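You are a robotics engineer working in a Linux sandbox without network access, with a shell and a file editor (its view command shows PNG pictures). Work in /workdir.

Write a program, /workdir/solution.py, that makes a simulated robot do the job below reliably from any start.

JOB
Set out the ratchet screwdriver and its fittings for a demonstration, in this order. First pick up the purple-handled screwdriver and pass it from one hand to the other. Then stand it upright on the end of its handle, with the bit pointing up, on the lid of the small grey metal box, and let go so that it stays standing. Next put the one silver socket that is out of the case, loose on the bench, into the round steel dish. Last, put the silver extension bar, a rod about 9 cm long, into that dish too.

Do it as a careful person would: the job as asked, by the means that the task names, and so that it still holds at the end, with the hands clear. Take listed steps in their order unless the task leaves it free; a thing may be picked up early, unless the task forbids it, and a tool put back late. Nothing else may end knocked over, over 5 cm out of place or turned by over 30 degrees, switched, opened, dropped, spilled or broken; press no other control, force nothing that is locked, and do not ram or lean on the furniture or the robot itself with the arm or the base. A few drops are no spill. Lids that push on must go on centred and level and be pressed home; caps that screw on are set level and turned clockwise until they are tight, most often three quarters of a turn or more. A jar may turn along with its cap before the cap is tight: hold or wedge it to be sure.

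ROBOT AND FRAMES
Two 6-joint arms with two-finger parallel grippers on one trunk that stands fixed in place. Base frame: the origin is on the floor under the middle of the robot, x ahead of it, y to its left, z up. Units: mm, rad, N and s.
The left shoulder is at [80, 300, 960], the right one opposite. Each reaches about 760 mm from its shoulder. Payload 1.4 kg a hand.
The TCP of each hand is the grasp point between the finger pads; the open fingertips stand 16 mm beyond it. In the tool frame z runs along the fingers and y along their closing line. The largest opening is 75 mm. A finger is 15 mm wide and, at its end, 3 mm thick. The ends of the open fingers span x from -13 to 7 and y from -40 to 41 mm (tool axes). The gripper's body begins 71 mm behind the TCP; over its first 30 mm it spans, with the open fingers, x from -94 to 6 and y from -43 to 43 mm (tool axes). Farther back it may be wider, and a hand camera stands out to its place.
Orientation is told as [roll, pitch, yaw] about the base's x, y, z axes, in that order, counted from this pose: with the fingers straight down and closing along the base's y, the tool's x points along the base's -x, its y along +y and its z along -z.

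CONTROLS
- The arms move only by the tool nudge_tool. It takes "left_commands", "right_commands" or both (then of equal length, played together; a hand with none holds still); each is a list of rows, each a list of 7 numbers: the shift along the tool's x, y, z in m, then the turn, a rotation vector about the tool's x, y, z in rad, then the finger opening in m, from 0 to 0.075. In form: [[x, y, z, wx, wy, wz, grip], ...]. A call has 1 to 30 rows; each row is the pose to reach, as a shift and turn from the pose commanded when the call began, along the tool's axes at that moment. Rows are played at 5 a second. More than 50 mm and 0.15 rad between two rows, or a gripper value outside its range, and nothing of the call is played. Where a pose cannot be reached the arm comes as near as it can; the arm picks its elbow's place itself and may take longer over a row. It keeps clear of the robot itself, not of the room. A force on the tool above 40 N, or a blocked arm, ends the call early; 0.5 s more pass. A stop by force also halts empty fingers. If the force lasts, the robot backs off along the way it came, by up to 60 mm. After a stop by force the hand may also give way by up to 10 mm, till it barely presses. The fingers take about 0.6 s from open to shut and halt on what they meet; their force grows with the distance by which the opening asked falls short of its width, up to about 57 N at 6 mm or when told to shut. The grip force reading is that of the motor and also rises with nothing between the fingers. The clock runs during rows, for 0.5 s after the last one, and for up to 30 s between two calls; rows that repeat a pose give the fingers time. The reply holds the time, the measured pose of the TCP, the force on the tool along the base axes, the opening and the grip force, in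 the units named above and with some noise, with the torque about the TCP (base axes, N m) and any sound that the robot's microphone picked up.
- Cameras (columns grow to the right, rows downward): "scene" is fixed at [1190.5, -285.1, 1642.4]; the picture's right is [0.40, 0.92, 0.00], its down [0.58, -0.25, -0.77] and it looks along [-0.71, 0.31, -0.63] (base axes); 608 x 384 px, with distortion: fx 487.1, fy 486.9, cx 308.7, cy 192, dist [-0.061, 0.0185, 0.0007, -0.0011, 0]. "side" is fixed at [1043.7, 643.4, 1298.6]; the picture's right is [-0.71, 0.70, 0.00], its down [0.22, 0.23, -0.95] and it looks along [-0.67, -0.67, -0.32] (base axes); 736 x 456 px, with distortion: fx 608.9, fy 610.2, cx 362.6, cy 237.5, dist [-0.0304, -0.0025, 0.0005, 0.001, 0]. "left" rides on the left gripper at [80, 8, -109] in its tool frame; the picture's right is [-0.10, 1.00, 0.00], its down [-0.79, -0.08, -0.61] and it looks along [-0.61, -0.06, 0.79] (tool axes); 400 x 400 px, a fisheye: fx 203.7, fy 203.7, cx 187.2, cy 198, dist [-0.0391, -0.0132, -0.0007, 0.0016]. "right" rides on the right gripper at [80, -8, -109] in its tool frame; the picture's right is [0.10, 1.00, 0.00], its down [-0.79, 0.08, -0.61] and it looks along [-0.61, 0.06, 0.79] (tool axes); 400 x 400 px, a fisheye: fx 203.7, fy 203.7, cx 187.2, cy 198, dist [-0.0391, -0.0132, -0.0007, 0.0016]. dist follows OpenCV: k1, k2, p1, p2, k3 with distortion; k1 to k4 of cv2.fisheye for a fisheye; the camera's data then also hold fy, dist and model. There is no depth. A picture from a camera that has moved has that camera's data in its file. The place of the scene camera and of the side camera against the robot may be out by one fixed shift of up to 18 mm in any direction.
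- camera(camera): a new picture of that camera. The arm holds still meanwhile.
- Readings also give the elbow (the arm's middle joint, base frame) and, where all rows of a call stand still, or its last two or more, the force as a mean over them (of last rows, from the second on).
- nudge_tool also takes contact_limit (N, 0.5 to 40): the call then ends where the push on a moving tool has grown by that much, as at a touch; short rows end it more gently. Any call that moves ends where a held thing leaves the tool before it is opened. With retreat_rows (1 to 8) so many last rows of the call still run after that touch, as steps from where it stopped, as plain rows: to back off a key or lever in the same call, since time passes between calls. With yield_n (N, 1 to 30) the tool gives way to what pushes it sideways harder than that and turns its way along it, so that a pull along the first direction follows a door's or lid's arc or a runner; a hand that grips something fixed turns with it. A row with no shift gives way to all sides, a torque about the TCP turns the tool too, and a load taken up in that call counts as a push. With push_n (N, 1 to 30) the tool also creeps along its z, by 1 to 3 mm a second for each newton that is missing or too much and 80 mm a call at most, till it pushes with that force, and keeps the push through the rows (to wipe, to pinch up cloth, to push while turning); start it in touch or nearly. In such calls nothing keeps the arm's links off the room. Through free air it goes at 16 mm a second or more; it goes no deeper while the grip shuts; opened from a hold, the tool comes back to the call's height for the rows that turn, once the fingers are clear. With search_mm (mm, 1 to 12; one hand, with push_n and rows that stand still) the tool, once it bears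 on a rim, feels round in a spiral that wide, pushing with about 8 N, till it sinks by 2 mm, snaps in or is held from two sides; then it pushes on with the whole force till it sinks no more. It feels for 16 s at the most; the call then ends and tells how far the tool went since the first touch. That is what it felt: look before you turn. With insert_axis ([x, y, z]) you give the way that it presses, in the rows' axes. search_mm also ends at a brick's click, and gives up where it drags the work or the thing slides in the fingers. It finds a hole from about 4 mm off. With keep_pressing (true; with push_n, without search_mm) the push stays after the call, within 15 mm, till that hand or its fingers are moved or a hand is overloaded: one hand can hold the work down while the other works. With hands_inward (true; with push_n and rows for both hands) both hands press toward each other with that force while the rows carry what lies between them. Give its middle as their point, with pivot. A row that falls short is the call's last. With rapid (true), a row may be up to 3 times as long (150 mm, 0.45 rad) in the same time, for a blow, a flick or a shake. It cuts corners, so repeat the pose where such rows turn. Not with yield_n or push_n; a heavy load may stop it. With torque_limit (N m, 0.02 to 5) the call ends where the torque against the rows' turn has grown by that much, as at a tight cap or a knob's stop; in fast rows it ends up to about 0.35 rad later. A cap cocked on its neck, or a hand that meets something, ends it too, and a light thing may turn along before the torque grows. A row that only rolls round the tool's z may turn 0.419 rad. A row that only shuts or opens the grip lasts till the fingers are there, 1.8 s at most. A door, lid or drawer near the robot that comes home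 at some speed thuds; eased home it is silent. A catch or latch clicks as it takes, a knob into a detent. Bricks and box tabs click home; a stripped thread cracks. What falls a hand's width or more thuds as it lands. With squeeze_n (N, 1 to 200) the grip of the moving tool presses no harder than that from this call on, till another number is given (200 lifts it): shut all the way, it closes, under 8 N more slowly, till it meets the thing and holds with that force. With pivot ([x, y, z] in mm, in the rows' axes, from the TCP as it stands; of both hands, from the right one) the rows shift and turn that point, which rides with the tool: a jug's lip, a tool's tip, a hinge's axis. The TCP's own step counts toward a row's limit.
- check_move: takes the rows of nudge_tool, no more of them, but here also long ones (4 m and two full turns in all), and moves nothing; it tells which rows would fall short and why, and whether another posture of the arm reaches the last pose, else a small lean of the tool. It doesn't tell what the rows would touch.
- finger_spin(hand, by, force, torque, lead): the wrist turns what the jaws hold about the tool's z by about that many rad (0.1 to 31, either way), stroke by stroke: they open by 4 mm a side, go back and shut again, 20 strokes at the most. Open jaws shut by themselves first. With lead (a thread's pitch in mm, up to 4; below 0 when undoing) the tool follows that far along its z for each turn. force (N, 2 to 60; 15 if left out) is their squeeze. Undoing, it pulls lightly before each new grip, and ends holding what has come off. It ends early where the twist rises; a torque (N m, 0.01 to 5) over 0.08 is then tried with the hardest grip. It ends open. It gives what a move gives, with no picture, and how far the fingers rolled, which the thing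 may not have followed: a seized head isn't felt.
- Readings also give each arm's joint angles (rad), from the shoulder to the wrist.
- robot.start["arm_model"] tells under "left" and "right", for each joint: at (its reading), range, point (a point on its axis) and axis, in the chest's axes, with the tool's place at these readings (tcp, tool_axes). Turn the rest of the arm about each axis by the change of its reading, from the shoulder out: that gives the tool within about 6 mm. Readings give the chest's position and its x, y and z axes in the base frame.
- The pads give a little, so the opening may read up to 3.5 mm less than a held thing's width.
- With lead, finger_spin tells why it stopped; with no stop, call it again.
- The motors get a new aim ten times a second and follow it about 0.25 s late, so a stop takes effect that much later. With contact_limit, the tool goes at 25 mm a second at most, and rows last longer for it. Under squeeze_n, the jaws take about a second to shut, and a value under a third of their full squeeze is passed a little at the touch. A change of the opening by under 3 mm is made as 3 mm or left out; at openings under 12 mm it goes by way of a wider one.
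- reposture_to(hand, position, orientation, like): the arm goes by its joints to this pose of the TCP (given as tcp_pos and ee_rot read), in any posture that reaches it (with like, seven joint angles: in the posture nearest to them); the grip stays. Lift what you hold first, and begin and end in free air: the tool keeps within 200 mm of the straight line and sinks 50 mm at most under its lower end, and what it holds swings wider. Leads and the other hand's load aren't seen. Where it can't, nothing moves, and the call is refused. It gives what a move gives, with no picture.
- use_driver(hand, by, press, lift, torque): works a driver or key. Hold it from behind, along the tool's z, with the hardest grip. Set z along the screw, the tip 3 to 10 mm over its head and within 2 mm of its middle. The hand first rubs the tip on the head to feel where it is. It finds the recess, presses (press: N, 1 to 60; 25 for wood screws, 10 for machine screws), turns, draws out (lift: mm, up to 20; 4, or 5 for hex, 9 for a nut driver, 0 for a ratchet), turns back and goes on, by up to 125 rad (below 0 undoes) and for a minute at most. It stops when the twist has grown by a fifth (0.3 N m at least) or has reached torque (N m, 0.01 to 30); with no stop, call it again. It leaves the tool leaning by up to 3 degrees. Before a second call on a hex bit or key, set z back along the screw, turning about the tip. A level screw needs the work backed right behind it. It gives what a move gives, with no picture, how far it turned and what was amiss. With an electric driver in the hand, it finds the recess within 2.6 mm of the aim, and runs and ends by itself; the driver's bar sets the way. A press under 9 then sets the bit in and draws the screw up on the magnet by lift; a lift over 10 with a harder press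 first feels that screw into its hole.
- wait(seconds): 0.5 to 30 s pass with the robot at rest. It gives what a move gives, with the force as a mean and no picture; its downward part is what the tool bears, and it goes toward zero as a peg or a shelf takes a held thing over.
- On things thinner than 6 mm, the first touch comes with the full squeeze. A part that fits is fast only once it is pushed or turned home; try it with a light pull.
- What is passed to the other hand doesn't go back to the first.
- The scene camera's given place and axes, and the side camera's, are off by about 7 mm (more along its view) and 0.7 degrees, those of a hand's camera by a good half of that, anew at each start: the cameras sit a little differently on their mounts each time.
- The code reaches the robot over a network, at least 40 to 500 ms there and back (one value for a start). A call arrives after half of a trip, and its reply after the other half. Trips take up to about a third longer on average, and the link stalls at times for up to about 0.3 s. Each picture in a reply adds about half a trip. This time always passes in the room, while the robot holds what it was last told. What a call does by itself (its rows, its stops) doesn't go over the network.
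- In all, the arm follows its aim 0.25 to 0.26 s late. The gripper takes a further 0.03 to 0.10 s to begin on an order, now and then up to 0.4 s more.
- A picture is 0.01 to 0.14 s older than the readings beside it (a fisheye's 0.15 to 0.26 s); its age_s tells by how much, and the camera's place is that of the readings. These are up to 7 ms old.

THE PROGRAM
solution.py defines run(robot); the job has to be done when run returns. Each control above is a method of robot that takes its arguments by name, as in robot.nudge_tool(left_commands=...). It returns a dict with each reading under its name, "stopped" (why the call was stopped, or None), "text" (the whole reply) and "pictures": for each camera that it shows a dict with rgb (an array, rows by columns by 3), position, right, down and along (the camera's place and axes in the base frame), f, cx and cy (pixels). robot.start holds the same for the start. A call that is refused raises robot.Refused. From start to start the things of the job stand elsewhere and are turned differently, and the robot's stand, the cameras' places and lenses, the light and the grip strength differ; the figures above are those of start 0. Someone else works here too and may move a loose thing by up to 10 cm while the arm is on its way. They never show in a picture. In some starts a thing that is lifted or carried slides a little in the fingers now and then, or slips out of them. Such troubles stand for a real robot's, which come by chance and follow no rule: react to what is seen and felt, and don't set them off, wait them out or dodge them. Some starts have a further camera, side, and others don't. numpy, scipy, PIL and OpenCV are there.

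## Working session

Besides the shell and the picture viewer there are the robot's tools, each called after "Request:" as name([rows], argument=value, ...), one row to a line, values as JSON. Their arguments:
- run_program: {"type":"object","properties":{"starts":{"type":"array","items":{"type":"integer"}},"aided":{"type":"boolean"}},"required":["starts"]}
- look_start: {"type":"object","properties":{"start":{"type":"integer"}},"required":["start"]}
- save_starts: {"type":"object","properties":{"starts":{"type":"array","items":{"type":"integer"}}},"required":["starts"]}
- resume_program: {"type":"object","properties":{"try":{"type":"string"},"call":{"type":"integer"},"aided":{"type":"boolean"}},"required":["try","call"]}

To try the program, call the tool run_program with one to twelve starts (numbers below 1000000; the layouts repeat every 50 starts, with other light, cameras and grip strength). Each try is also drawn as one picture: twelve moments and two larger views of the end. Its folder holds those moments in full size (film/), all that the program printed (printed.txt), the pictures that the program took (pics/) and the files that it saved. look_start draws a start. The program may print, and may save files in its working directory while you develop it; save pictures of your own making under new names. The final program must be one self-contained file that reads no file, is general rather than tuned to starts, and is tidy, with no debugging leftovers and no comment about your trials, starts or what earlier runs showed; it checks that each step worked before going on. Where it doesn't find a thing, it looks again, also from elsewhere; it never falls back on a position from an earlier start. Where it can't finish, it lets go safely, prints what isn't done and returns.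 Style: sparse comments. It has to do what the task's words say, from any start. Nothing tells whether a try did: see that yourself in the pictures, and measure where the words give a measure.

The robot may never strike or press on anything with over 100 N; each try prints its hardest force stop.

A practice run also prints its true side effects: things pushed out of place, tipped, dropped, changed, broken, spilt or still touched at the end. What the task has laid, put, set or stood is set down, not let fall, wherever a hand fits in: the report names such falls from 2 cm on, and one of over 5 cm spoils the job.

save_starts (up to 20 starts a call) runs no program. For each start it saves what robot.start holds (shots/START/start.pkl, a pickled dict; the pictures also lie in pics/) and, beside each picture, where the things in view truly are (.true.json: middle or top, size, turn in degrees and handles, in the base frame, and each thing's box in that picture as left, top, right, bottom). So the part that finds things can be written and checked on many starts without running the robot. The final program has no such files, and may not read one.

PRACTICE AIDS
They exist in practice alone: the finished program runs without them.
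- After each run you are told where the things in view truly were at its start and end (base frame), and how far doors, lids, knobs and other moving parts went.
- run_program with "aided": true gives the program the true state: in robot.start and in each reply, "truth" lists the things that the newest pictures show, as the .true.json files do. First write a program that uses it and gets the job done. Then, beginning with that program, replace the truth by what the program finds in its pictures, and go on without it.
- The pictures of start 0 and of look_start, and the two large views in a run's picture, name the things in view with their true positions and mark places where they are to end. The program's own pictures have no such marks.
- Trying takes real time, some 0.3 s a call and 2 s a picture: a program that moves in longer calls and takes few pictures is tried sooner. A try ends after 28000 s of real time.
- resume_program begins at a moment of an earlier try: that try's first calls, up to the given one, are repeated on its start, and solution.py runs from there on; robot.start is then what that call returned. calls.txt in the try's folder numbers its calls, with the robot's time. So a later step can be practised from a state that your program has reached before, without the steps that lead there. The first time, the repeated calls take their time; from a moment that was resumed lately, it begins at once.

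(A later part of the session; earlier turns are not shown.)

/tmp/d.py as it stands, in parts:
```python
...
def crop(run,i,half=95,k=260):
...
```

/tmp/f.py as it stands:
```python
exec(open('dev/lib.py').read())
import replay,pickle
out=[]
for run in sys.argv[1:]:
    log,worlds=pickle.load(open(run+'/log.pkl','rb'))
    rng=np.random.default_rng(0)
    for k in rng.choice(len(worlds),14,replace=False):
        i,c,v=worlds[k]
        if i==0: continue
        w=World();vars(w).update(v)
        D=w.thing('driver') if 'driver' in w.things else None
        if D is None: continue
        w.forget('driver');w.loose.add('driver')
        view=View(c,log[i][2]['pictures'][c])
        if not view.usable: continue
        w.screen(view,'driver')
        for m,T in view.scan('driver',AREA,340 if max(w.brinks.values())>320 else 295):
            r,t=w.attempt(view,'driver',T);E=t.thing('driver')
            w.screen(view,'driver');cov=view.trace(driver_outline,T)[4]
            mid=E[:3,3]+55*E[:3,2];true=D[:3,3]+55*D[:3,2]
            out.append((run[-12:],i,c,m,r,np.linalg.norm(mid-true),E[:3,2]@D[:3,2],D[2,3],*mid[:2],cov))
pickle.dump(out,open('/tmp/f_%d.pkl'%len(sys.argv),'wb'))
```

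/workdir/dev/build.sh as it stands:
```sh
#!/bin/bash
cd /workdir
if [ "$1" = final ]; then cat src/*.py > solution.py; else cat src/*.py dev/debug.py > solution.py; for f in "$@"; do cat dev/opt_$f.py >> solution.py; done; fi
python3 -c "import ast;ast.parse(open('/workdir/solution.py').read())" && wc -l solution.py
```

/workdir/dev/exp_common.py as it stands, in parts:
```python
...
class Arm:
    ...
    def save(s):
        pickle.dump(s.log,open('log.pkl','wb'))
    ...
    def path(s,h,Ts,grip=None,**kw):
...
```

View /workdir/runs/047_start33/film.png

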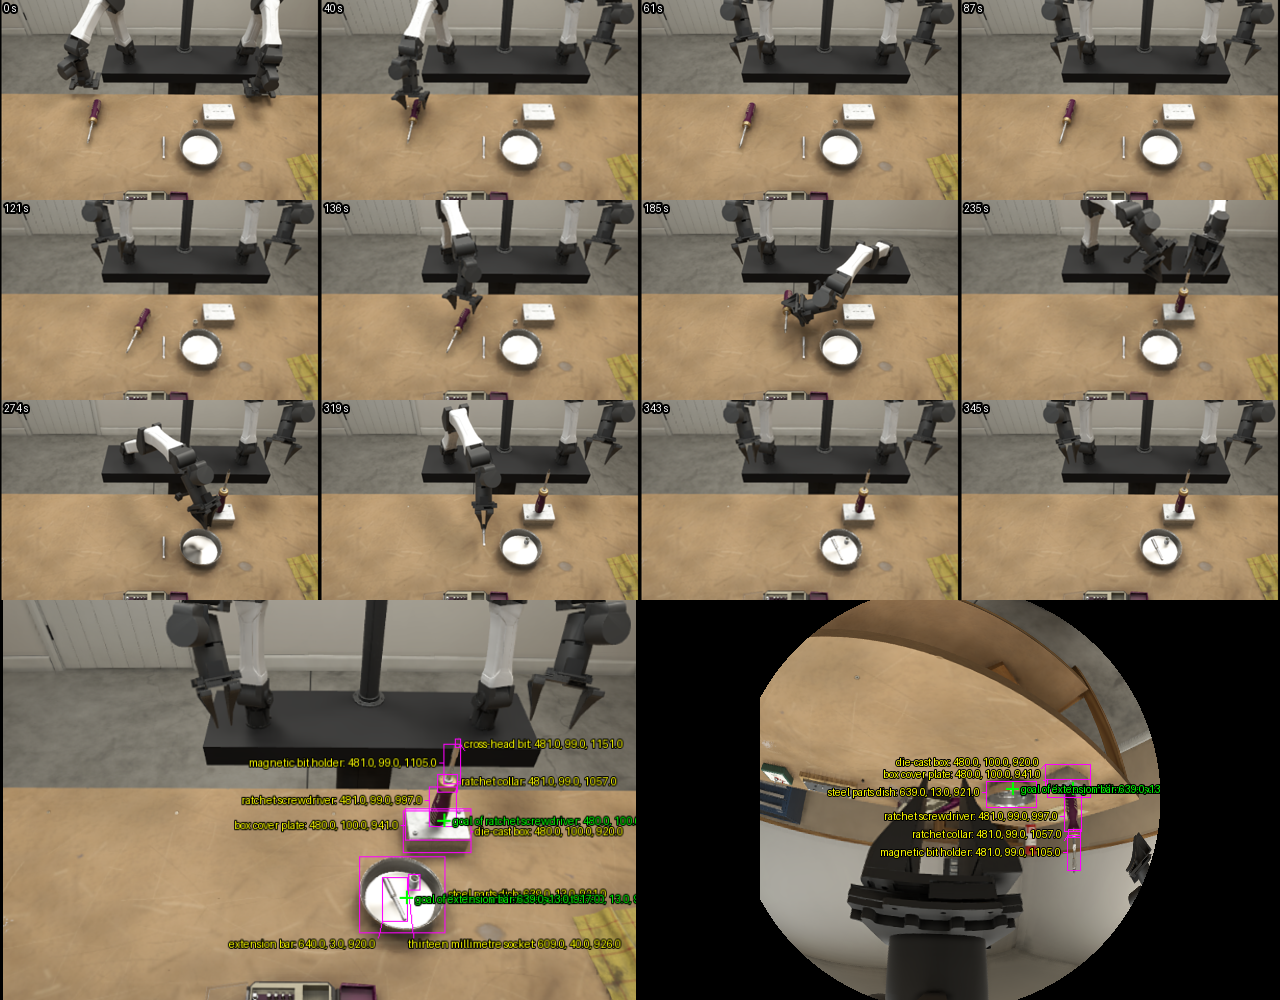

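View /workdir/runs/047_start35/film.png

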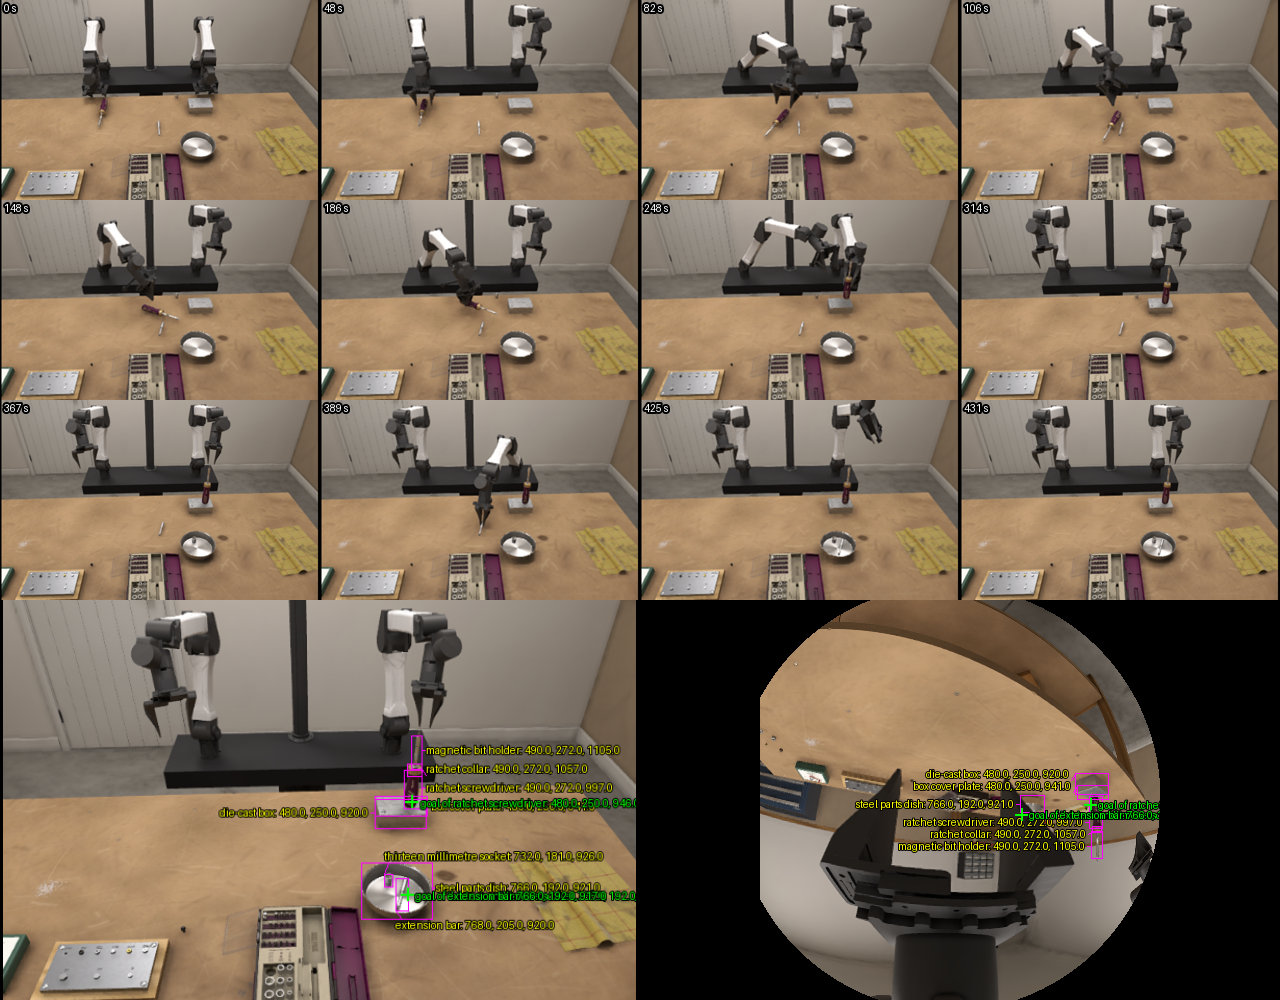

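```bash
cd /workdir && cat runs/047_start33/printed.txt; ls runs/047_start35/pics | grep png | head -50 | tr '\n' ' '; echo; sed -n 1,110p runs/047_start35/calls.txt | tr '\n' ';'; python3 - <<'E'
from PIL import Image, ImageDraw
import glob
def sheet(files,out,cols):
    ims=[Image.open(f).convert('RGB') for f in files]
    w,h=ims[0].size
    S=Image.new('RGB',(w*cols,h*((len(ims)+cols-1)//cols)))
    for i,(f,im) in enumerate(zip(files,ims)):
        ImageDraw.Draw(im).text((5,5),f.split('/')[-1],fill=(255,255,0))
        S.paste(im,(w*(i%cols),h*(i//cols)))
    S.save(out)
p='runs/047_start33/pics/'
sheet([p+f'{n:03d}_right.png' for n in (22,28,51,75,81,107,113,118)],'/tmp/s33.png',4)
E
```

```text
Trouble: the driver has left the right hand.
Trouble: the driver has left the right hand.
Trouble: the driver has left the right hand.
Done.
000_left.png 000_right.png 000_scene.png 000_side.png 007_scene.png 008_side.png 009_left.png 010_right.png 011_scene.png 012_side.png 016_right.png 019_right.png 022_right.png 028_right.png 038_scene.png 039_side.png 040_scene.png 041_side.png 045_right.png 048_right.png 053_right.png 059_right.png 070_scene.png 071_side.png 072_scene.png 073_side.png 077_right.png 080_right.png 082_right.png 088_right.png 097_scene.png 098_side.png 099_scene.png 100_side.png 101_left.png 102_right.png 103_scene.png 104_side.png 107_right.png 111_right.png 113_right.png 119_right.png 124_right.png 126_left.png 131_left.png 136_left.png 145_left.png 148_scene.png 149_side.png 153_left.png 
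1 6.3 s nudge_tool;2 8.6 s nudge_tool;3 11.7 s nudge_tool;4 14.7 s nudge_tool;5 14.9 s camera;6 16.0 s camera;7 17.3 s camera;8 18.9 s camera;9 35.0 s camera;10 35.5 s camera;11 37.6 s nudge_tool;12 41.5 s nudge_tool;13 41.6 s camera;14 43.6 s nudge_tool;15 45.4 s nudge_tool;16 45.6 s camera;17 47.9 s nudge_tool;18 48.1 s camera;19 50.2 s nudge_tool;20 51.7 s nudge_tool;21 53.8 s nudge_tool;22 55.2 s nudge_tool;23 55.4 s camera;24 57.0 s nudge_tool;25 62.6 s nudge_tool;26 64.3 s nudge_tool;27 66.3 s nudge_tool;28 67.2 s reposture_to;29 70.9 s nudge_tool;30 71.7 s reposture_to;31 71.9 s camera;32 72.2 s camera;33 72.6 s camera;34 74.2 s camera;35 76.2 s nudge_tool;36 81.5 s nudge_tool;37 81.6 s camera;38 83.7 s nudge_tool;39 85.3 s nudge_tool;40 85.5 s camera;41 87.8 s nudge_tool;42 89.1 s nudge_tool;43 90.4 s nudge_tool;44 90.5 s camera;45 92.6 s nudge_tool;46 94.5 s nudge_tool;47 96.5 s nudge_tool;48 98.0 s nudge_tool;49 98.1 s camera;50 99.6 s nudge_tool;51 105.6 s nudge_tool;52 107.2 s nudge_tool;53 109.3 s nudge_tool;54 110.2 s reposture_to;55 115.1 s nudge_tool;56 116.0 s reposture_to;57 116.1 s camera;58 116.4 s camera;59 116.8 s camera;60 118.0 s camera;61 120.1 s nudge_tool;62 125.8 s nudge_tool;63 125.9 s camera;64 127.8 s nudge_tool;65 129.9 s nudge_tool;66 130.0 s camera;67 132.1 s nudge_tool;68 132.2 s camera;69 134.2 s nudge_tool;70 135.7 s nudge_tool;71 137.8 s nudge_tool;72 139.2 s nudge_tool;73 139.4 s camera;74 148.1 s nudge_tool;75 149.6 s nudge_tool;76 151.7 s nudge_tool;77 152.5 s reposture_to;78 157.1 s nudge_tool;79 157.9 s reposture_to;80 158.0 s camera;81 158.4 s camera;82 158.7 s camera;83 161.0 s camera;84 162.2 s camera;85 163.9 s camera;86 165.6 s camera;87 166.1 s camera;88 168.4 s nudge_tool;89 173.8 s nudge_tool;90 174.0 s camera;91 175.8 s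 nudge_tool;92 177.7 s nudge_tool;93 177.8 s camera;94 180.0 s nudge_tool;95 180.2 s camera;96 182.4 s nudge_tool;97 184.1 s nudge_tool;98 186.1 s nudge_tool;99 187.6 s nudge_tool;100 187.7 s camera;101 189.3 s nudge_tool;102 197.3 s nudge_tool;103 198.8 s nudge_tool;104 198.9 s camera;105 204.0 s nudge_tool;106 204.2 s camera;107 206.7 s nudge_tool;108 207.9 s nudge_tool;109 209.2 s nudge_tool;110 209.4 s camera;
```

View /tmp/s33.png

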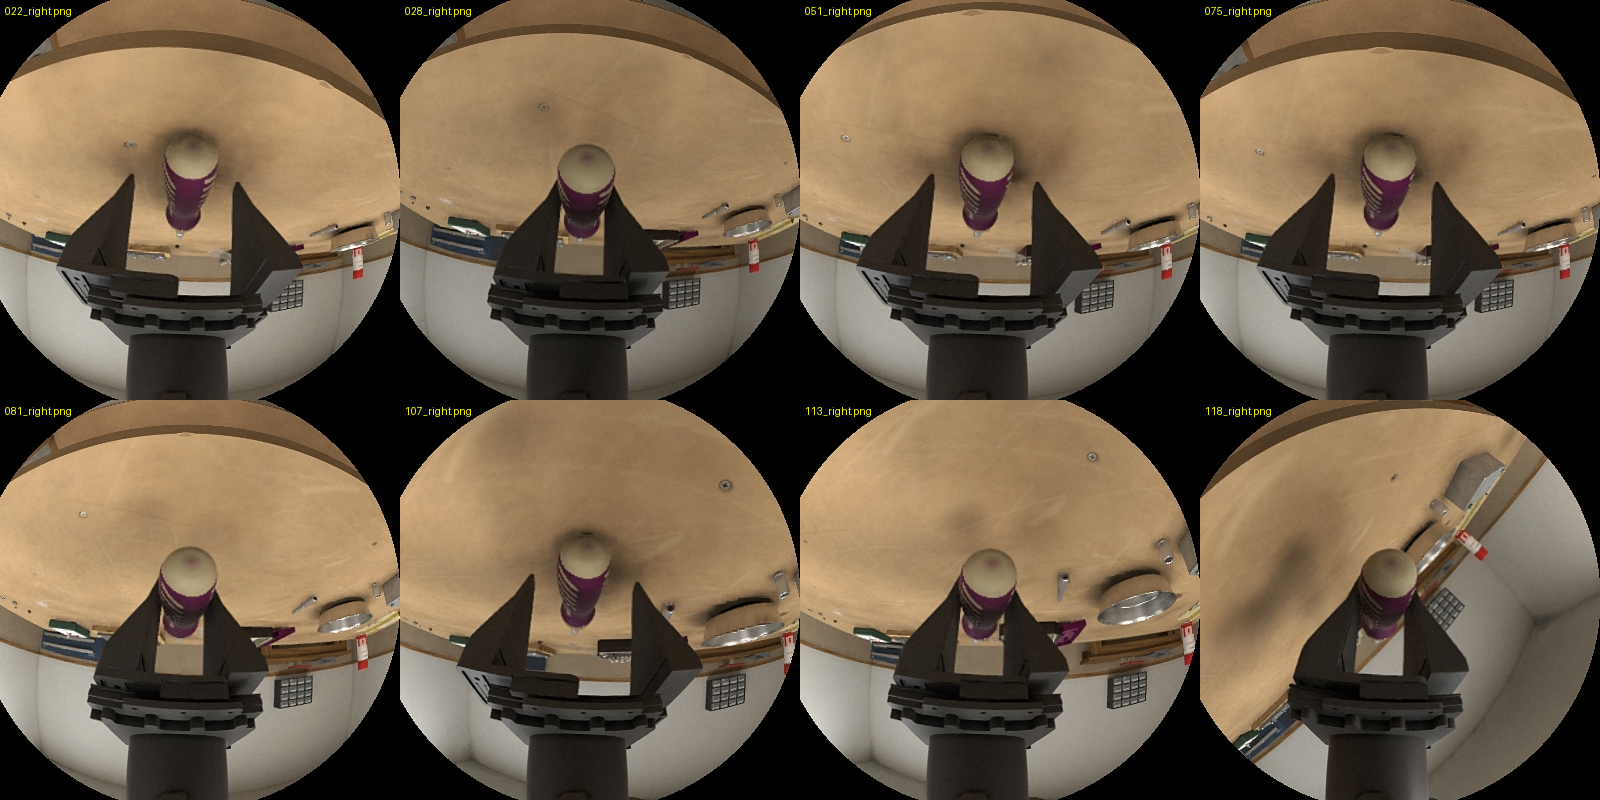

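```bash
cd /workdir && for d in runs/0[2-4]*; do n=$(grep -c "has left" $d/printed.txt 2>/dev/null); if [ "${n:-0}" -gt 0 ]; then echo "$d $(grep 'has left' $d/printed.txt | sed 's/Trouble: the //; s/ has left the / /; s/ hand.//' | tr '\n' ',')"; fi; done
```

```text
runs/020_start51 driver left,
runs/020_start56 driver left,
runs/020_start59 driver left,
runs/020_start70 driver left,
runs/021_start100 driver right,
runs/021_start103 driver right,driver right,
runs/021_start104 driver right,
runs/021_start106 driver right,
runs/023_start128 bar left,
runs/023_start129 driver right,
runs/023_start158 bar left,
runs/023_start163 bar left,
runs/026_start170 bar left,
runs/026_start174 driver right,
runs/037_start201 driver right,bar left,
runs/037_start203 driver right,
runs/038_start207 socket left,
runs/038_start209 bar right,
runs/038_start211 bar left,
runs/039_start211 driver right,
runs/039_start217 bar left,
runs/041_start220 driver right,driver left,
runs/041_start221 driver left,
runs/041_start222 driver right,
runs/041_start223 driver left,
runs/041_start224 driver right,
runs/041_start225 driver right,
runs/041_start226 driver left,
runs/041_start227 driver left,
runs/042_start221 driver right,driver left,driver left,
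runs/042_start223 driver left,
runs/042_start228 driver right,
runs/042_start229 driver right,driver right,driver left,driver left,
runs/042_start250 driver left,
runs/042_start251 driver right,
runs/042_start252 driver left,
runs/042_start253 driver right,
runs/045_start254 socket left,bar left,
runs/045_start255 socket left,
runs/045_start256 socket left,
runs/045_start257 socket left,bar left,
runs/045_start258 socket right,bar right,
runs/045_start259 driver right,socket left,bar right,
runs/045_start260 socket left,
runs/045_start261 socket left,bar left,
runs/047_start33 driver right,driver right,driver right,
runs/047_start35 driver right,driver right,driver right,
```

```bash
cd /workdir && ls runs/047_start30/film; python3 - <<'E'
from PIL import Image, ImageDraw
S=Image.new('RGB',(636*3,400*4))
for i,s in enumerate(range(30,40)):
    im=Image.open(f'runs/047_start{s}/film.png').convert('RGB').crop((0,600,636,1000))
    ImageDraw.Draw(im).text((5,5),str(s),fill=(255,0,0))
    S.paste(im,(636*(i%3),400*(i//3)))
S.save('/tmp/ends.png')
E
```

```text
00_0s.png
01_27s.png
02_51s.png
03_81s.png
04_102s.png
05_134s.png
06_175s.png
07_192s.png
08_231s.png
09_251s.png
10_288s.png
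11_317s.png
```

View /tmp/ends.png

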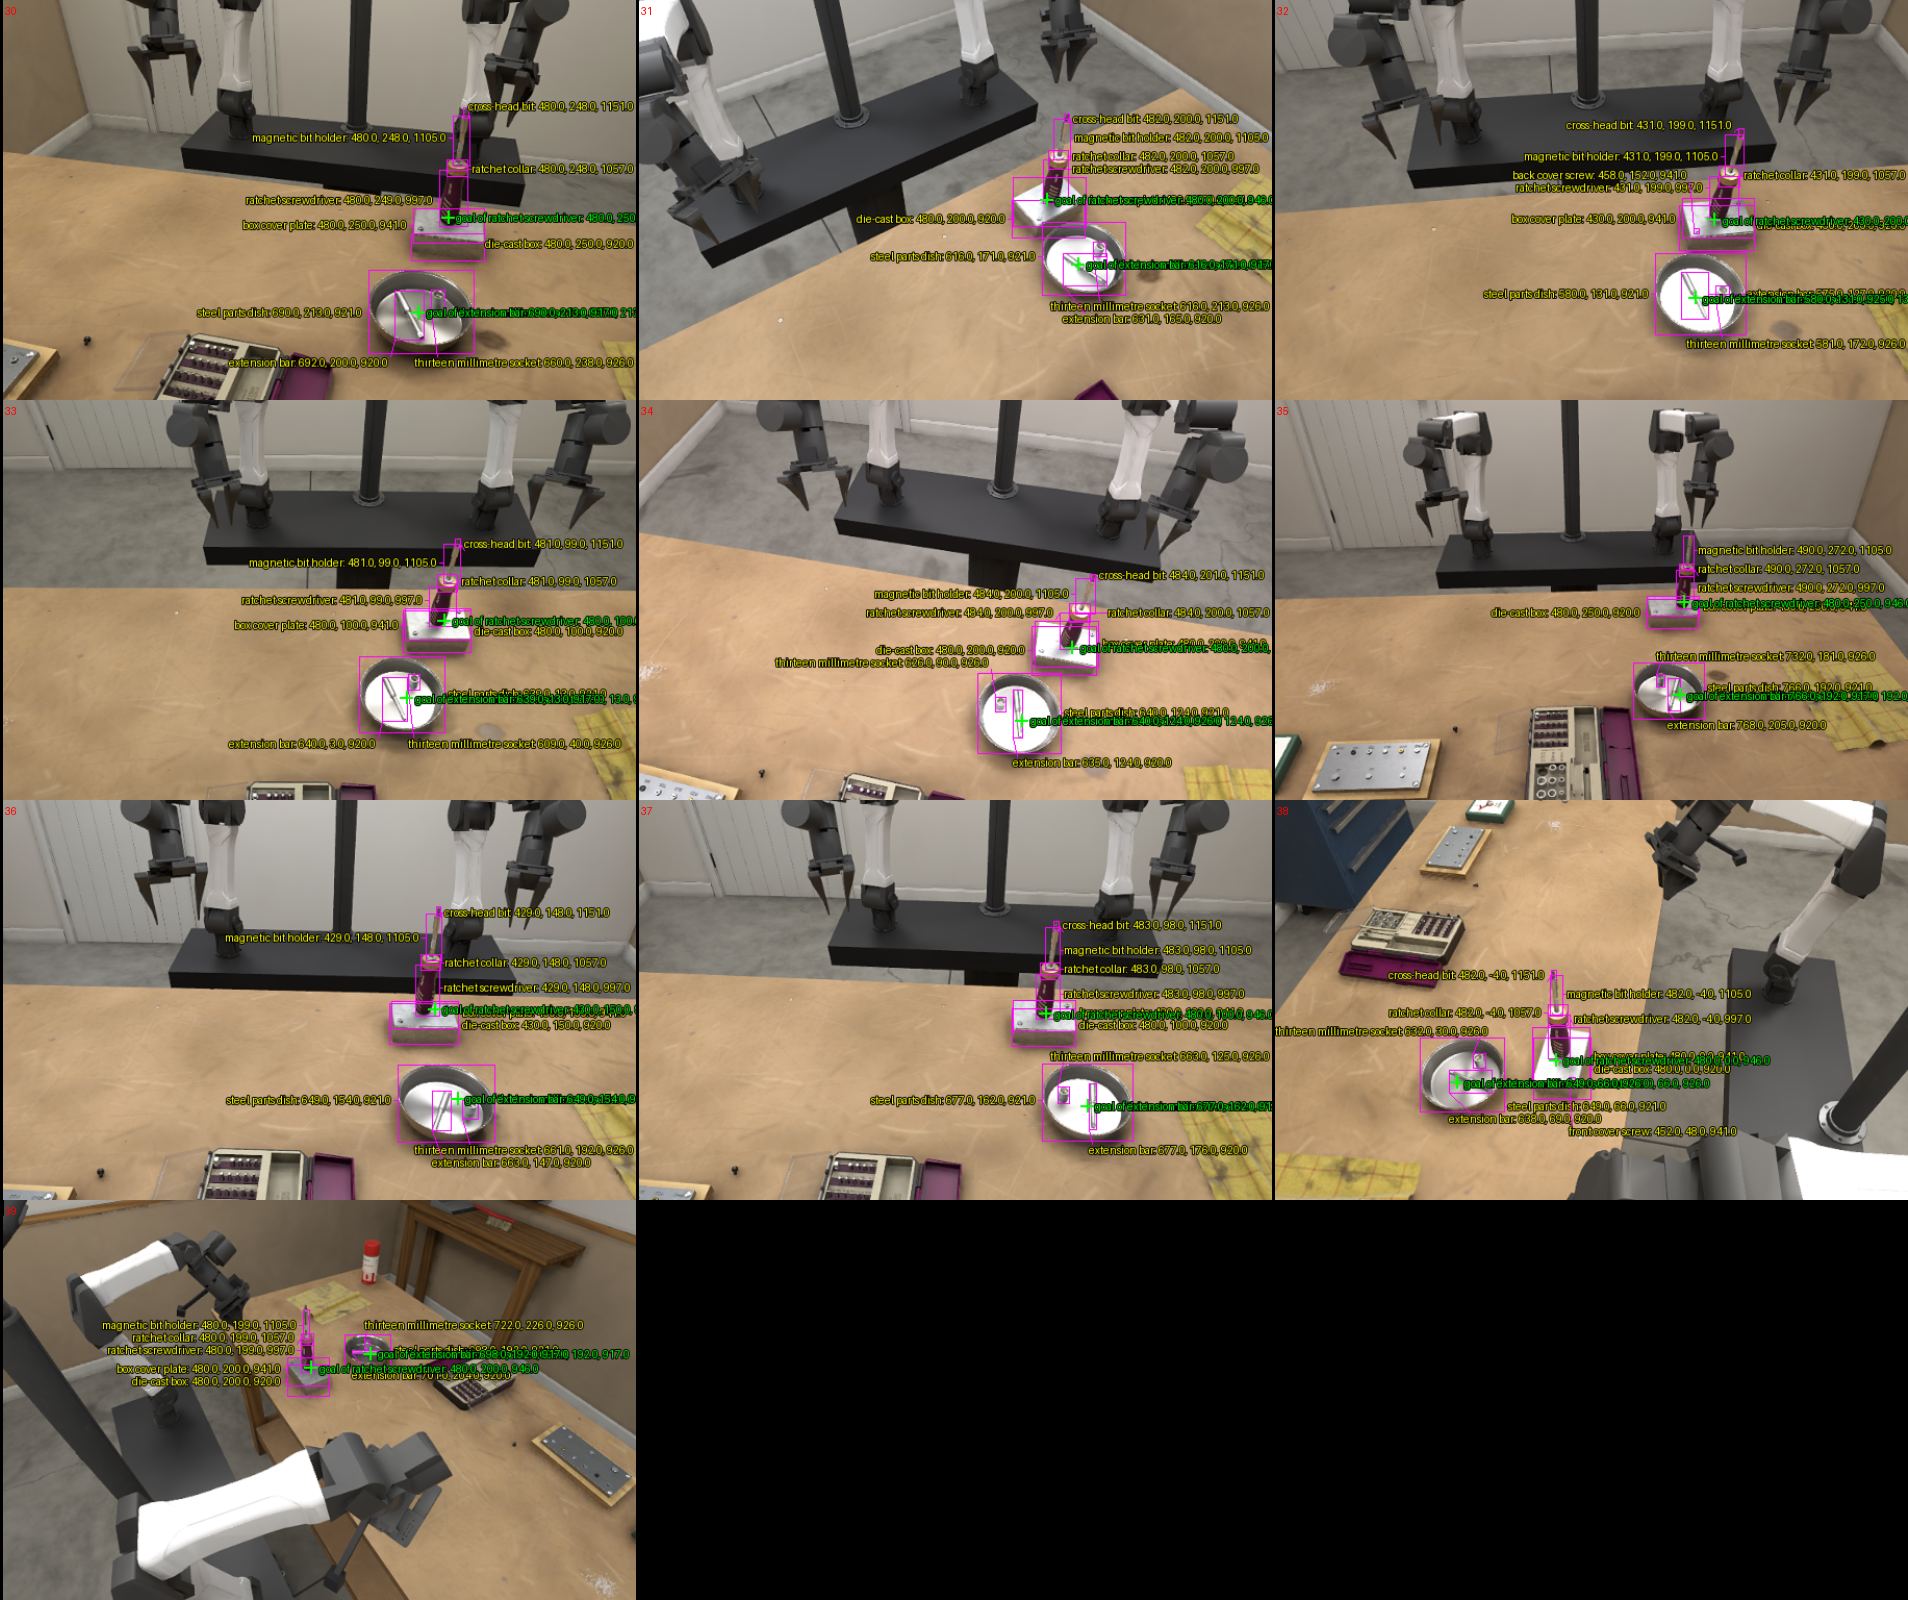

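```bash
cd /workdir && cp solution.py dev/final_v1.py && md5sum solution.py && cat dev/debug.py && dev/build.sh
```

```text
be8a646d5452709f229cca49eb759b89  solution.py


# ================= dev-only logging =================
import pickle, time, traceback
np.set_printoptions(precision=1, suppress=True, linewidth=200)
_OPT={}
_NAMES={'box':'die-cast box','dish':'steel parts dish','socket':'thirteen millimetre socket','bar':'extension bar','driver':'ratchet screwdriver'}
def _truepose(name,T):
    n=_NAMES[name]
    if n not in T: return None
    t=T[n];c=np.array(t['centre'])
    if name=='box': return pose([*c[:2],900],about(Z,np.radians(t['yaw'])))
    if name=='dish': return pose([*c[:2],900])
    if name=='socket': return pose([*c[:2],np.mean(t['foot_top_z'])])
    if name=='bar': return pose(c)
    if 'cross-head bit' in T: d=unit(np.array(T['cross-head bit']['centre'])-c)
    elif 'ratchet collar' in T: d=unit(np.array(T['ratchet collar']['axis']))
    else: return None
    return pose(c-53.5*d,aligning(Z,d))
class _Spy:
    def __init__(s,robot):
        s.r=robot;s.start=dict(robot.start);s.start['pictures']={k:v for k,v in robot.start['pictures'].items() if k not in _OPT.get('drop',())};s.Refused=robot.Refused;s.log=[('start',{},dict(robot.start))];s.truth={t['name']:t for t in robot.start.get('truth',[])};s.t=0
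    def __getattr__(s,name):
        def call(**kw):
            try: r=getattr(s.r,name)(**kw)
            except s.Refused as e:
                print('   REFUSED',name,e);s.log.append((name,kw,str(e)));raise
            s.log.append((name,kw,dict(r)));s.t=r.get('time',s.t)
            if name=='camera': s.truth={t['name']:t for t in r.get('truth',[])}
            extra=[l for l in r['text'].split('\n') if l and not l.startswith(('time','left_','right_','chest','left joints','right joints','taken','stops so far'))]
            if extra or r['stopped']: print('   TEXT',r['stopped'],extra)
            return r
        return call
_depth=[0]
def _trace(cls,name):
    f=getattr(cls,name)
    def g(self,*a,**k):
        print(' '*_depth[0]+f'[{len(self.robot.log)-1} t{self.robot.t:.0f}] {name}',*[x for x in a if isinstance(x,str)])
        _depth[0]+=1
        try: return f(self,*a,**k)
        finally: _depth[0]-=1
    setattr(cls,name,g)
for _n,_f in list(vars(Job).items()):
    if callable(_f) and _n not in('__init__','persist','confirm','feel','park','glance','feasible','standing','miss','know'): _trace(Job,_n)
def _wrapmove(name):
    f=getattr(Rig,name)
    def g(self,hand,tool,*a,**k):
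        n=len(self.robot.log);r=f(self,hand,tool,*a,**k);e=twist_to(tool,self.world.tool(hand))
        print(' '*_depth[0]+f'. {name} {hand} x{len(self.robot.log)-n} to',tool[:3,3].round(),'err',e[:3],np.degrees(e[3:]),'lag',np.degrees(self.lag[hand]),'w',self.world.opening[hand],'F',np.array(self.reply[hand+'_wrist_force']).round());return r
    setattr(Rig,name,g)
_wrapmove('travel');_wrapmove('slide');_wrapmove('lower')
_clasp=Rig.clasp
def _g(self,hand,opening):
    _clasp(self,hand,opening);print(' '*_depth[0]+f'. clasp {hand} {opening:.0f} -> {self.world.opening[hand]}')
Rig.clasp=_g
_locate=World.locate;_seen={}
def _loc(self,view,name,search):
    m=_locate(self,view,name,search);_seen[name]=m;return m
World.locate=_loc
_look=Rig.look
def _g(self,camera,names,*a,**k):
    _seen.clear();t0=time.process_time();r=_look(self,camera,names,*a,**k);line=' '*_depth[0]+f'o {len(self.robot.log)-1} {camera}'
    for n,m in _seen.items():
        line+=f' | {n} {m:.2f}'
        if n in self.world.things:
            T=self.world.thing(n);U=_truepose(n,self.robot.truth)
            if U is None: line+=' @'+str(T[:3,3].round())
            else: line+=' '+str(T[:3,3]-U[:3,3])
            if n=='driver' and T[2,2]>.9: line+=' tilt'+str(np.degrees(T[:2,2]))+(' true'+str(np.degrees(U[:2,2]))+' z%.1f'%U[2,3] if U is not None else '')
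    print(line,'%.1fs'%(time.process_time()-t0));self.robot.worlds.append((len(self.robot.log)-1,camera,copy.deepcopy(vars(self.world))));return r
Rig.look=_g
def _wrapplan(name):
    f=globals()[name]
    def g(*a,**k):
        _depth[0]+=100
        try: r=f(*a,**k)
        finally: _depth[0]-=100
        if _depth[0]<100:
            with np.printoptions(precision=2): print(' '*_depth[0]+f'* {name}',*[(x[:3,3] if isinstance(x,np.ndarray) and x.shape==(4,4) else round(x,1) if isinstance(x,float) else x) for x in r])
        return r
    globals()[name]=g
for _n in [n for n in globals() if n.startswith('plan_')]: _wrapplan(_n)
_nov=novelty
def novelty(*a):
    r=_nov(*a);print(' '*_depth[0]+'* novelty %.3f'%r);return r
_ops=[];_main=[None];_in=[0]
def _wrapop(name):
    f=getattr(World,name)
    def g(self,*a):
        if _main[0] is None: _main[0]=self
        if self is _main[0] and not _in[0]: _ops.append((name,len(_spy[0].log)-1,[x.name if isinstance(x,View) else None if isinstance(x,dict) else x for x in a]))
        _in[0]+=1
        try: return f(self,*a)
        finally: _in[0]-=1
    setattr(World,name,g)
for _n in('read','calibrate','register','locate','grip','loosen','put','forget'): _wrapop(_n)
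_spy=[None]
_run=run
def run(robot):
    spy=_Spy(robot);spy.worlds=[];_spy[0]=spy;_main[0]=None;_ops.clear()
    import io,contextlib,sys
    buf=io.StringIO();real=sys.stdout
    try:
        with contextlib.redirect_stdout(buf):
            try: _run(spy)
            except Exception: print('CRASH',traceback.format_exc())
    finally:
        text=buf.getvalue();open('trace.txt','w').write(text)
        print('\n'.join(l for l in text.split('\n') if l.startswith(('Trouble','Not done','CRASH')) or 'REFUSED' in l)[:700]);print('calls',len(spy.log),'t',spy.t)
        if type(robot).__name__!='Fake': pickle.dump((spy.log,spy.worlds),open('log.pkl','wb'));pickle.dump(_ops,open('ops.pkl','wb'))
def _tilt(self):
    t={x['name']:x for x in self.reply.get('truth',[])};U=_truepose('driver',t)
    f=unit(self.world.tool(TAKER)[:3,2]*[1,1,0])
    return None if U is None else np.degrees([U[:3,2]@f,U[:3,2]@np.cross(Z,f)])
_unl=Rig.unload
def _g(self,hand,name):
    a=_tilt(self);p=self.world.tool(hand)[:3,3];_unl(self,hand,name);print(' '*_depth[0]+'. unload',a,_tilt(self),'moved',self.world.tool(hand)[:3,3]-p,'w',self.world.opening[hand])
Rig.unload=_g
_cl2=Rig.clasp
def _g(self,hand,opening,squeeze=200):
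    _clasp(self,hand,opening,squeeze);print(' '*_depth[0]+f'. clasp {hand} {opening:.0f} -> {self.world.opening[hand]}',*(['tilt',_tilt(self)] if squeeze<200 else []))
Rig.clasp=_g
1830 solution.py
```

Request:
run_program(starts=[33,35], aided=true)

```text
start 33: the program ran to its end; ended at 272 s after 182 calls; force stops 0; side effects: none; picture: runs/048_start33/film.png
truly, at the start (base frame, mm): ratchet screwdriver middle [452.0, -400.0, 916.0], turned -90.0 degrees; box cover plate middle [480.0, 100.0, 941.0], turned -90.0 degrees; thirteen millimetre socket middle [517.0, 6.0, 912.0], turned -2.0 degrees; steel parts dish middle [639.0, 13.0, 921.0], turned 12.0 degrees; extension bar middle [624.0, -119.0, 906.0], turned -90.0 degrees; front cover screw middle [452.0, 148.0, 941.0], turned -90.0 degrees; ratchet collar middle [513.0, -400.0, 917.0], turned to -0.0 degrees (shut -24.0, open 24.0); die-cast box middle [480.0, 100.0, 920.0], turned -90.0 degrees; magnetic bit holder middle [560.0, -400.0, 919.0], turned to -0.0 degrees (shut 0.0, open 360.0); back cover screw middle [508.0, 52.0, 941.0], turned -90.0 degrees; cross-head bit middle [606.0, -400.0, 920.0], turned -90.0 degrees
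truly, at the end (base frame, mm): ratchet screwdriver middle [481.0, 101.0, 997.0], turned 173.0 degrees; box cover plate middle [480.0, 100.0, 941.0], turned -90.0 degrees; thirteen millimetre socket middle [651.0, -23.0, 926.0], turned -12.0 degrees; steel parts dish middle [639.0, 13.0, 921.0], turned 12.0 degrees; extension bar middle [632.0, 20.0, 920.0], turned -76.0 degrees; magnetic bit holder middle [481.0, 101.0, 1105.0], turned to -0.3 degrees (shut 0.0, open 360.0); ratchet collar middle [481.0, 101.0, 1057.0], turned to 0.0 degrees (shut -24.0, open 24.0); cross-head bit middle [481.0, 101.0, 1151.0], turned 172.0 degrees; die-cast box middle [480.0, 100.0, 920.0], turned -90.0 degrees
truly, parts that move: ratchet collar turns from -24 (shut) to 24 (open) degrees: -0 at the start, -0 to -0 on the way, 0 at the end; magnetic bit holder turns from 0 (shut) to 360 (open) degrees: -0 at the start, -0.3 to -0 on the way, -0.3 at the end; clear bit cover turns from 0 (shut) to 200 (open) degrees: 200 at the start, 200 to 200 on the way, 200 at the end; purple case lid turns from 0 (shut) to 191 (open) degrees: 190.6 at the start, 190.6 to 190.6 on the way, 190.6 at the end
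Trouble: the driver has left the right hand.
calls 183 t 270.4

start 35: the program ran to its end; ended at 307 s after 183 calls; force stops 0; side effects: none; picture: runs/048_start35/film.png
truly, at the start (base frame, mm): ratchet screwdriver middle [452.0, -250.0, 916.0], turned -90.0 degrees; box cover plate middle [480.0, 250.0, 941.0], turned -90.0 degrees; thirteen millimetre socket middle [376.0, 140.0, 912.0], turned 50.0 degrees; steel parts dish middle [766.0, 191.0, 921.0], turned -124.0 degrees; extension bar middle [624.0, 31.0, 906.0], turned -90.0 degrees; die-cast box middle [480.0, 250.0, 920.0], turned -90.0 degrees; ratchet collar middle [513.0, -250.0, 917.0], turned to -0.0 degrees (shut -24.0, open 24.0); back cover screw middle [508.0, 202.0, 941.0], turned -90.0 degrees; magnetic bit holder middle [560.0, -250.0, 919.0], turned to -0.0 degrees (shut 0.0, open 360.0); cross-head bit middle [606.0, -250.0, 920.0], turned -90.0 degrees
truly, at the end (base frame, mm): ratchet screwdriver middle [491.0, 274.0, 997.0], turned 0.0 degrees; box cover plate middle [480.0, 250.0, 941.0], turned -90.0 degrees; thirteen millimetre socket middle [733.0, 164.0, 926.0], turned 86.0 degrees; steel parts dish middle [765.0, 192.0, 921.0], turned -122.0 degrees; extension bar middle [769.0, 198.0, 920.0], turned -99.0 degrees; magnetic bit holder middle [491.0, 274.0, 1105.0], turned to -0.0 degrees (shut 0.0, open 360.0); ratchet collar middle [491.0, 274.0, 1057.0], turned to 0.0 degrees (shut -24.0, open 24.0); cross-head bit middle [491.0, 274.0, 1151.0], turned 0.0 degrees; die-cast box middle [480.0, 250.0, 920.0], turned -90.0 degrees; back cover screw middle [508.0, 202.0, 941.0], turned -90.0 degrees
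truly, parts that move: ratchet collar turns from -24 (shut) to 24 (open) degrees: -0 at the start, -0 to -0 on the way, 0 at the end; magnetic bit holder turns from 0 (shut) to 360 (open) degrees: -0 at the start, -0 to -0 on the way, -0 at the end; clear bit cover turns from 0 (shut) to 200 (open) degrees: 200 at the start, 200 to 200 on the way, 200 at the end; purple case lid turns from 0 (shut) to 191 (open) degrees: 190.6 at the start, 190.6 to 190.6 on the way, 190.6 at the end
Trouble: the bar has left the left hand.
calls 184 t 305.1
```

```bash
cd /workdir && cp dev/final_v1.py solution.py && md5sum solution.py && grep -n -B22 -A4 "has left" runs/048_start33/trace.txt | cut -c1-230; python3 - <<'E'
import pickle,sys,numpy as np
sys.path.insert(0,'/workdir')
for run in ('048_start33','048_start35'):
    log,_=pickle.load(open(f'/workdir/runs/{run}/log.pkl','rb'))
    print(run)
    for i,(n,kw,r) in enumerate(log[:62]):
        if n=='nudge_tool' and r['right_grip_width']<60: print(i,r['time'],r['right_grip_width'],r['right_grip_force'],r['stopped'],np.round(r['right_tcp_pos']))
E
```

```text
be8a646d5452709f229cca49eb759b89  solution.py
18-  o 9 scene | box 0.64 [-0.8 -1.8 -0.2] | dish 0.71 [-1.7 -0.7 -0.1] | driver 0.58 [-0.9  1.9  0. ] 0.2s
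19-  o 10 side | box 0.75 [-0.8 -1.7 -0.2] | dish 0.82 [-1.6 -0.7 -0.1] | driver 0.76 [-1.   1.7 -0. ] 0.3s
20- * plan_grasp [39.   0.   0.5  1.   0. ] 0.5
21- [10 t14] pick right driver offer
22-  . clasp right 75 -> 75.0
23-  * plan_grasp [39.   0.   0.5  1.   0. ] 0.5
24-  . travel right x1 to [ 424. -399.  979.] err [1.6 4.1 5.4] [ 0.1 -1.1  0.8] lag [-0.4  0.6  0.4 -0.3 -0.1  0.1] w 75.0 F [-0.  1.  2.]
25-  o 13 right | box 0.00 [ 0.6 -2.7 -0.3] | dish 0.83 [ 0.2 -1.7 -0.1] | driver 0.58 [ 1.   0.2 -0.1] | bar 0.90 [ 0.  -4.6 -0.1] | socket 0.82 [ 1.1 -3.2  0. ] 0.4s
26-  . slide right x1 to [ 430. -400.  961.] err [-0.7 -0.4 -1.1] [ 0.2  0.  -0.1] lag [-0.3  0.7  0.1 -0.1  0.   0.1] w 75.0 F [ 0. -0.  2.]
27-  . lower right x1 to [ 433. -401.  944.] err [-0.1 -1.1  1.1] [ 0.2  0.  -0.1] lag [-0.   0.6  0.3 -0.4  0.2  0.1] w 75.0 F [-0. -0.  1.]
28-  o 16 right | box 0.00 [ 0.8 -2.7 -0.3] | dish 0.71 [ 0.4 -1.8 -0.1] | driver 0.58 [ 1.4  0.1 -0. ] | bar 0.85 [ 0.1 -4.5 -0.1] | socket 0.78 [ 1.2 -3.1 -0. ] 0.3s
29-  . lower right x1 to [ 437. -401.  929.] err [ 0.8 -1.1  0. ] [ 0.1 -0.2 -0.2] lag [ 0.1  0.5  0.3 -0.1  0.4  0. ] w 75.0 F [-0. -0.  1.]
30-  o 18 right | box 0.00 [ 0.7 -2.5 -0.3] | dish 0.64 [ 0.5 -1.6 -0. ] | driver 0.60 [ 1.6  0.4 -0.1] | bar 0.88 [ 0.  -4.1 -0.1] | socket 0.83 [ 1.1 -2.8 -0. ] 0.3s
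31-  . lower right x1 to [ 439. -400.  919.] err [-0.5 -0.9  0.7] [-0.2  0.2 -0.3] lag [ 0.2  0.4  0.5 -0.3  0.  -0.1] w 75.0 F [ 1. -1.  3.]
32-  [19 t38] seize right driver offer
33-   . clasp right 0 -> 32.2
34-  . slide right x2 to [ 427. -401.  980.] err [-2.   0.4 -1.8] [0.  0.7 0. ] lag [-0.3 -1.  -1.2 -1.1 -0.5 -0.4] w 32.2 F [ 0.  0. -4.]
35-  o 23 right | box 0.00 [ 0.7 -2.6 -0.3] | dish 0.82 [ 0.5 -1.9 -0. ] | driver 0.55 [-1.4 -0.   1.4] | bar 0.87 [-0.1 -4.1 -0.1] | socket 0.80 [ 1.  -2.9 -0. ] 0.3s
36- [23 t43] hand_over
37-  . clasp left 75 -> 75.0
38-  * plan_offer [ 447.51 -192.07  969.45] 7.0
39-   TEXT stopped in row 7 (right hand): the held thing left the tool; the commanded pose is now the measured one ['heard: thud', 'stopped in row 7 (right hand): the held thing left the tool; the commanded pose is now the measure
40:Trouble: the driver has left the right hand.
41-[25 t49] regroup
42- [25 t49] clear
43-  . clasp right 75 -> 75.0
44-  . slide right x1 to [ 464. -327. 1060.] err [ 1.   0.6 -7.1] [ 0.1  0.9 -0.3] lag [-0.3 -0.6 -0.6  0.4 -0.5 -0.4] w 75.0 F [ 0.  2. -2.]
048_start33
20 39.5 32.2 59.8 None [ 443. -402.  919.]
21 41.5 32.2 59.9 None [ 423. -397.  961.]
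22 42.9 32.2 60.5 None [ 429. -401.  977.]
24 44.4 32.2 60.0 None [ 429. -401.  977.]
25 49.0 0.0 45.6 stopped in row 7 (right hand): the held thing left the tool; the commanded pose is now the measured one [ 482. -322. 1006.]
44 72.7 32.2 59.5 None [ 465. -316.  918.]
45 74.7 32.2 60.2 None [ 444. -314.  960.]
46 76.1 32.2 59.8 None [ 450. -315.  977.]
48 77.5 32.2 60.0 None [ 450. -315.  977.]
49 83.8 32.2 59.9 None [ 454. -187.  974.]
50 85.0 32.2 59.9 None [ 451. -184.  975.]
52 91.0 32.2 59.5 None [ 450. -184.  975.]
54 93.3 32.2 59.6 None [ 450. -184.  975.]
56 95.7 32.2 60.3 None [ 450. -184.  975.]
57 96.9 32.2 60.0 None [ 450. -184.  975.]
59 98.7 32.2 60.3 None [ 450. -184.  974.]
60 100.2 32.2 60.5 None [ 450. -184.  975.]
61 101.6 46.2 0.1 None [ 452. -183.  980.]
048_start35
21 50.4 32.2 49.7 None [ 444. -251.  911.]
22 52.5 32.2 50.0 None [ 423. -254.  954.]
23 53.9 32.2 49.7 None [ 430. -252.  972.]
25 55.5 32.2 49.6 None [ 430. -252.  972.]
26 62.3 32.2 49.9 None [490. -42. 962.]
27 63.6 32.2 49.7 None [488. -38. 957.]
29 68.9 32.2 50.6 None [488. -38. 957.]
31 71.7 32.2 50.0 None [488. -38. 957.]
32 73.0 32.2 49.6 None [488. -38. 957.]
33 74.5 32.2 50.1 None [488. -38. 957.]
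35 77.0 32.2 49.7 None [488. -38. 957.]
36 78.3 32.2 50.1 None [488. -38. 956.]
37 79.5 32.2 50.2 None [488. -38. 956.]
39 81.5 32.2 49.9 None [488. -38. 956.]
40 82.7 32.2 49.9 None [488. -38. 956.]
41 84.0 32.2 50.1 None [488. -38. 956.]
42 85.8 32.2 49.9 None [488. -38. 956.]
43 87.1 46.4 0.2 None [492. -36. 961.]
44 89.3 46.3 0.2 None [455. -93. 999.]
```

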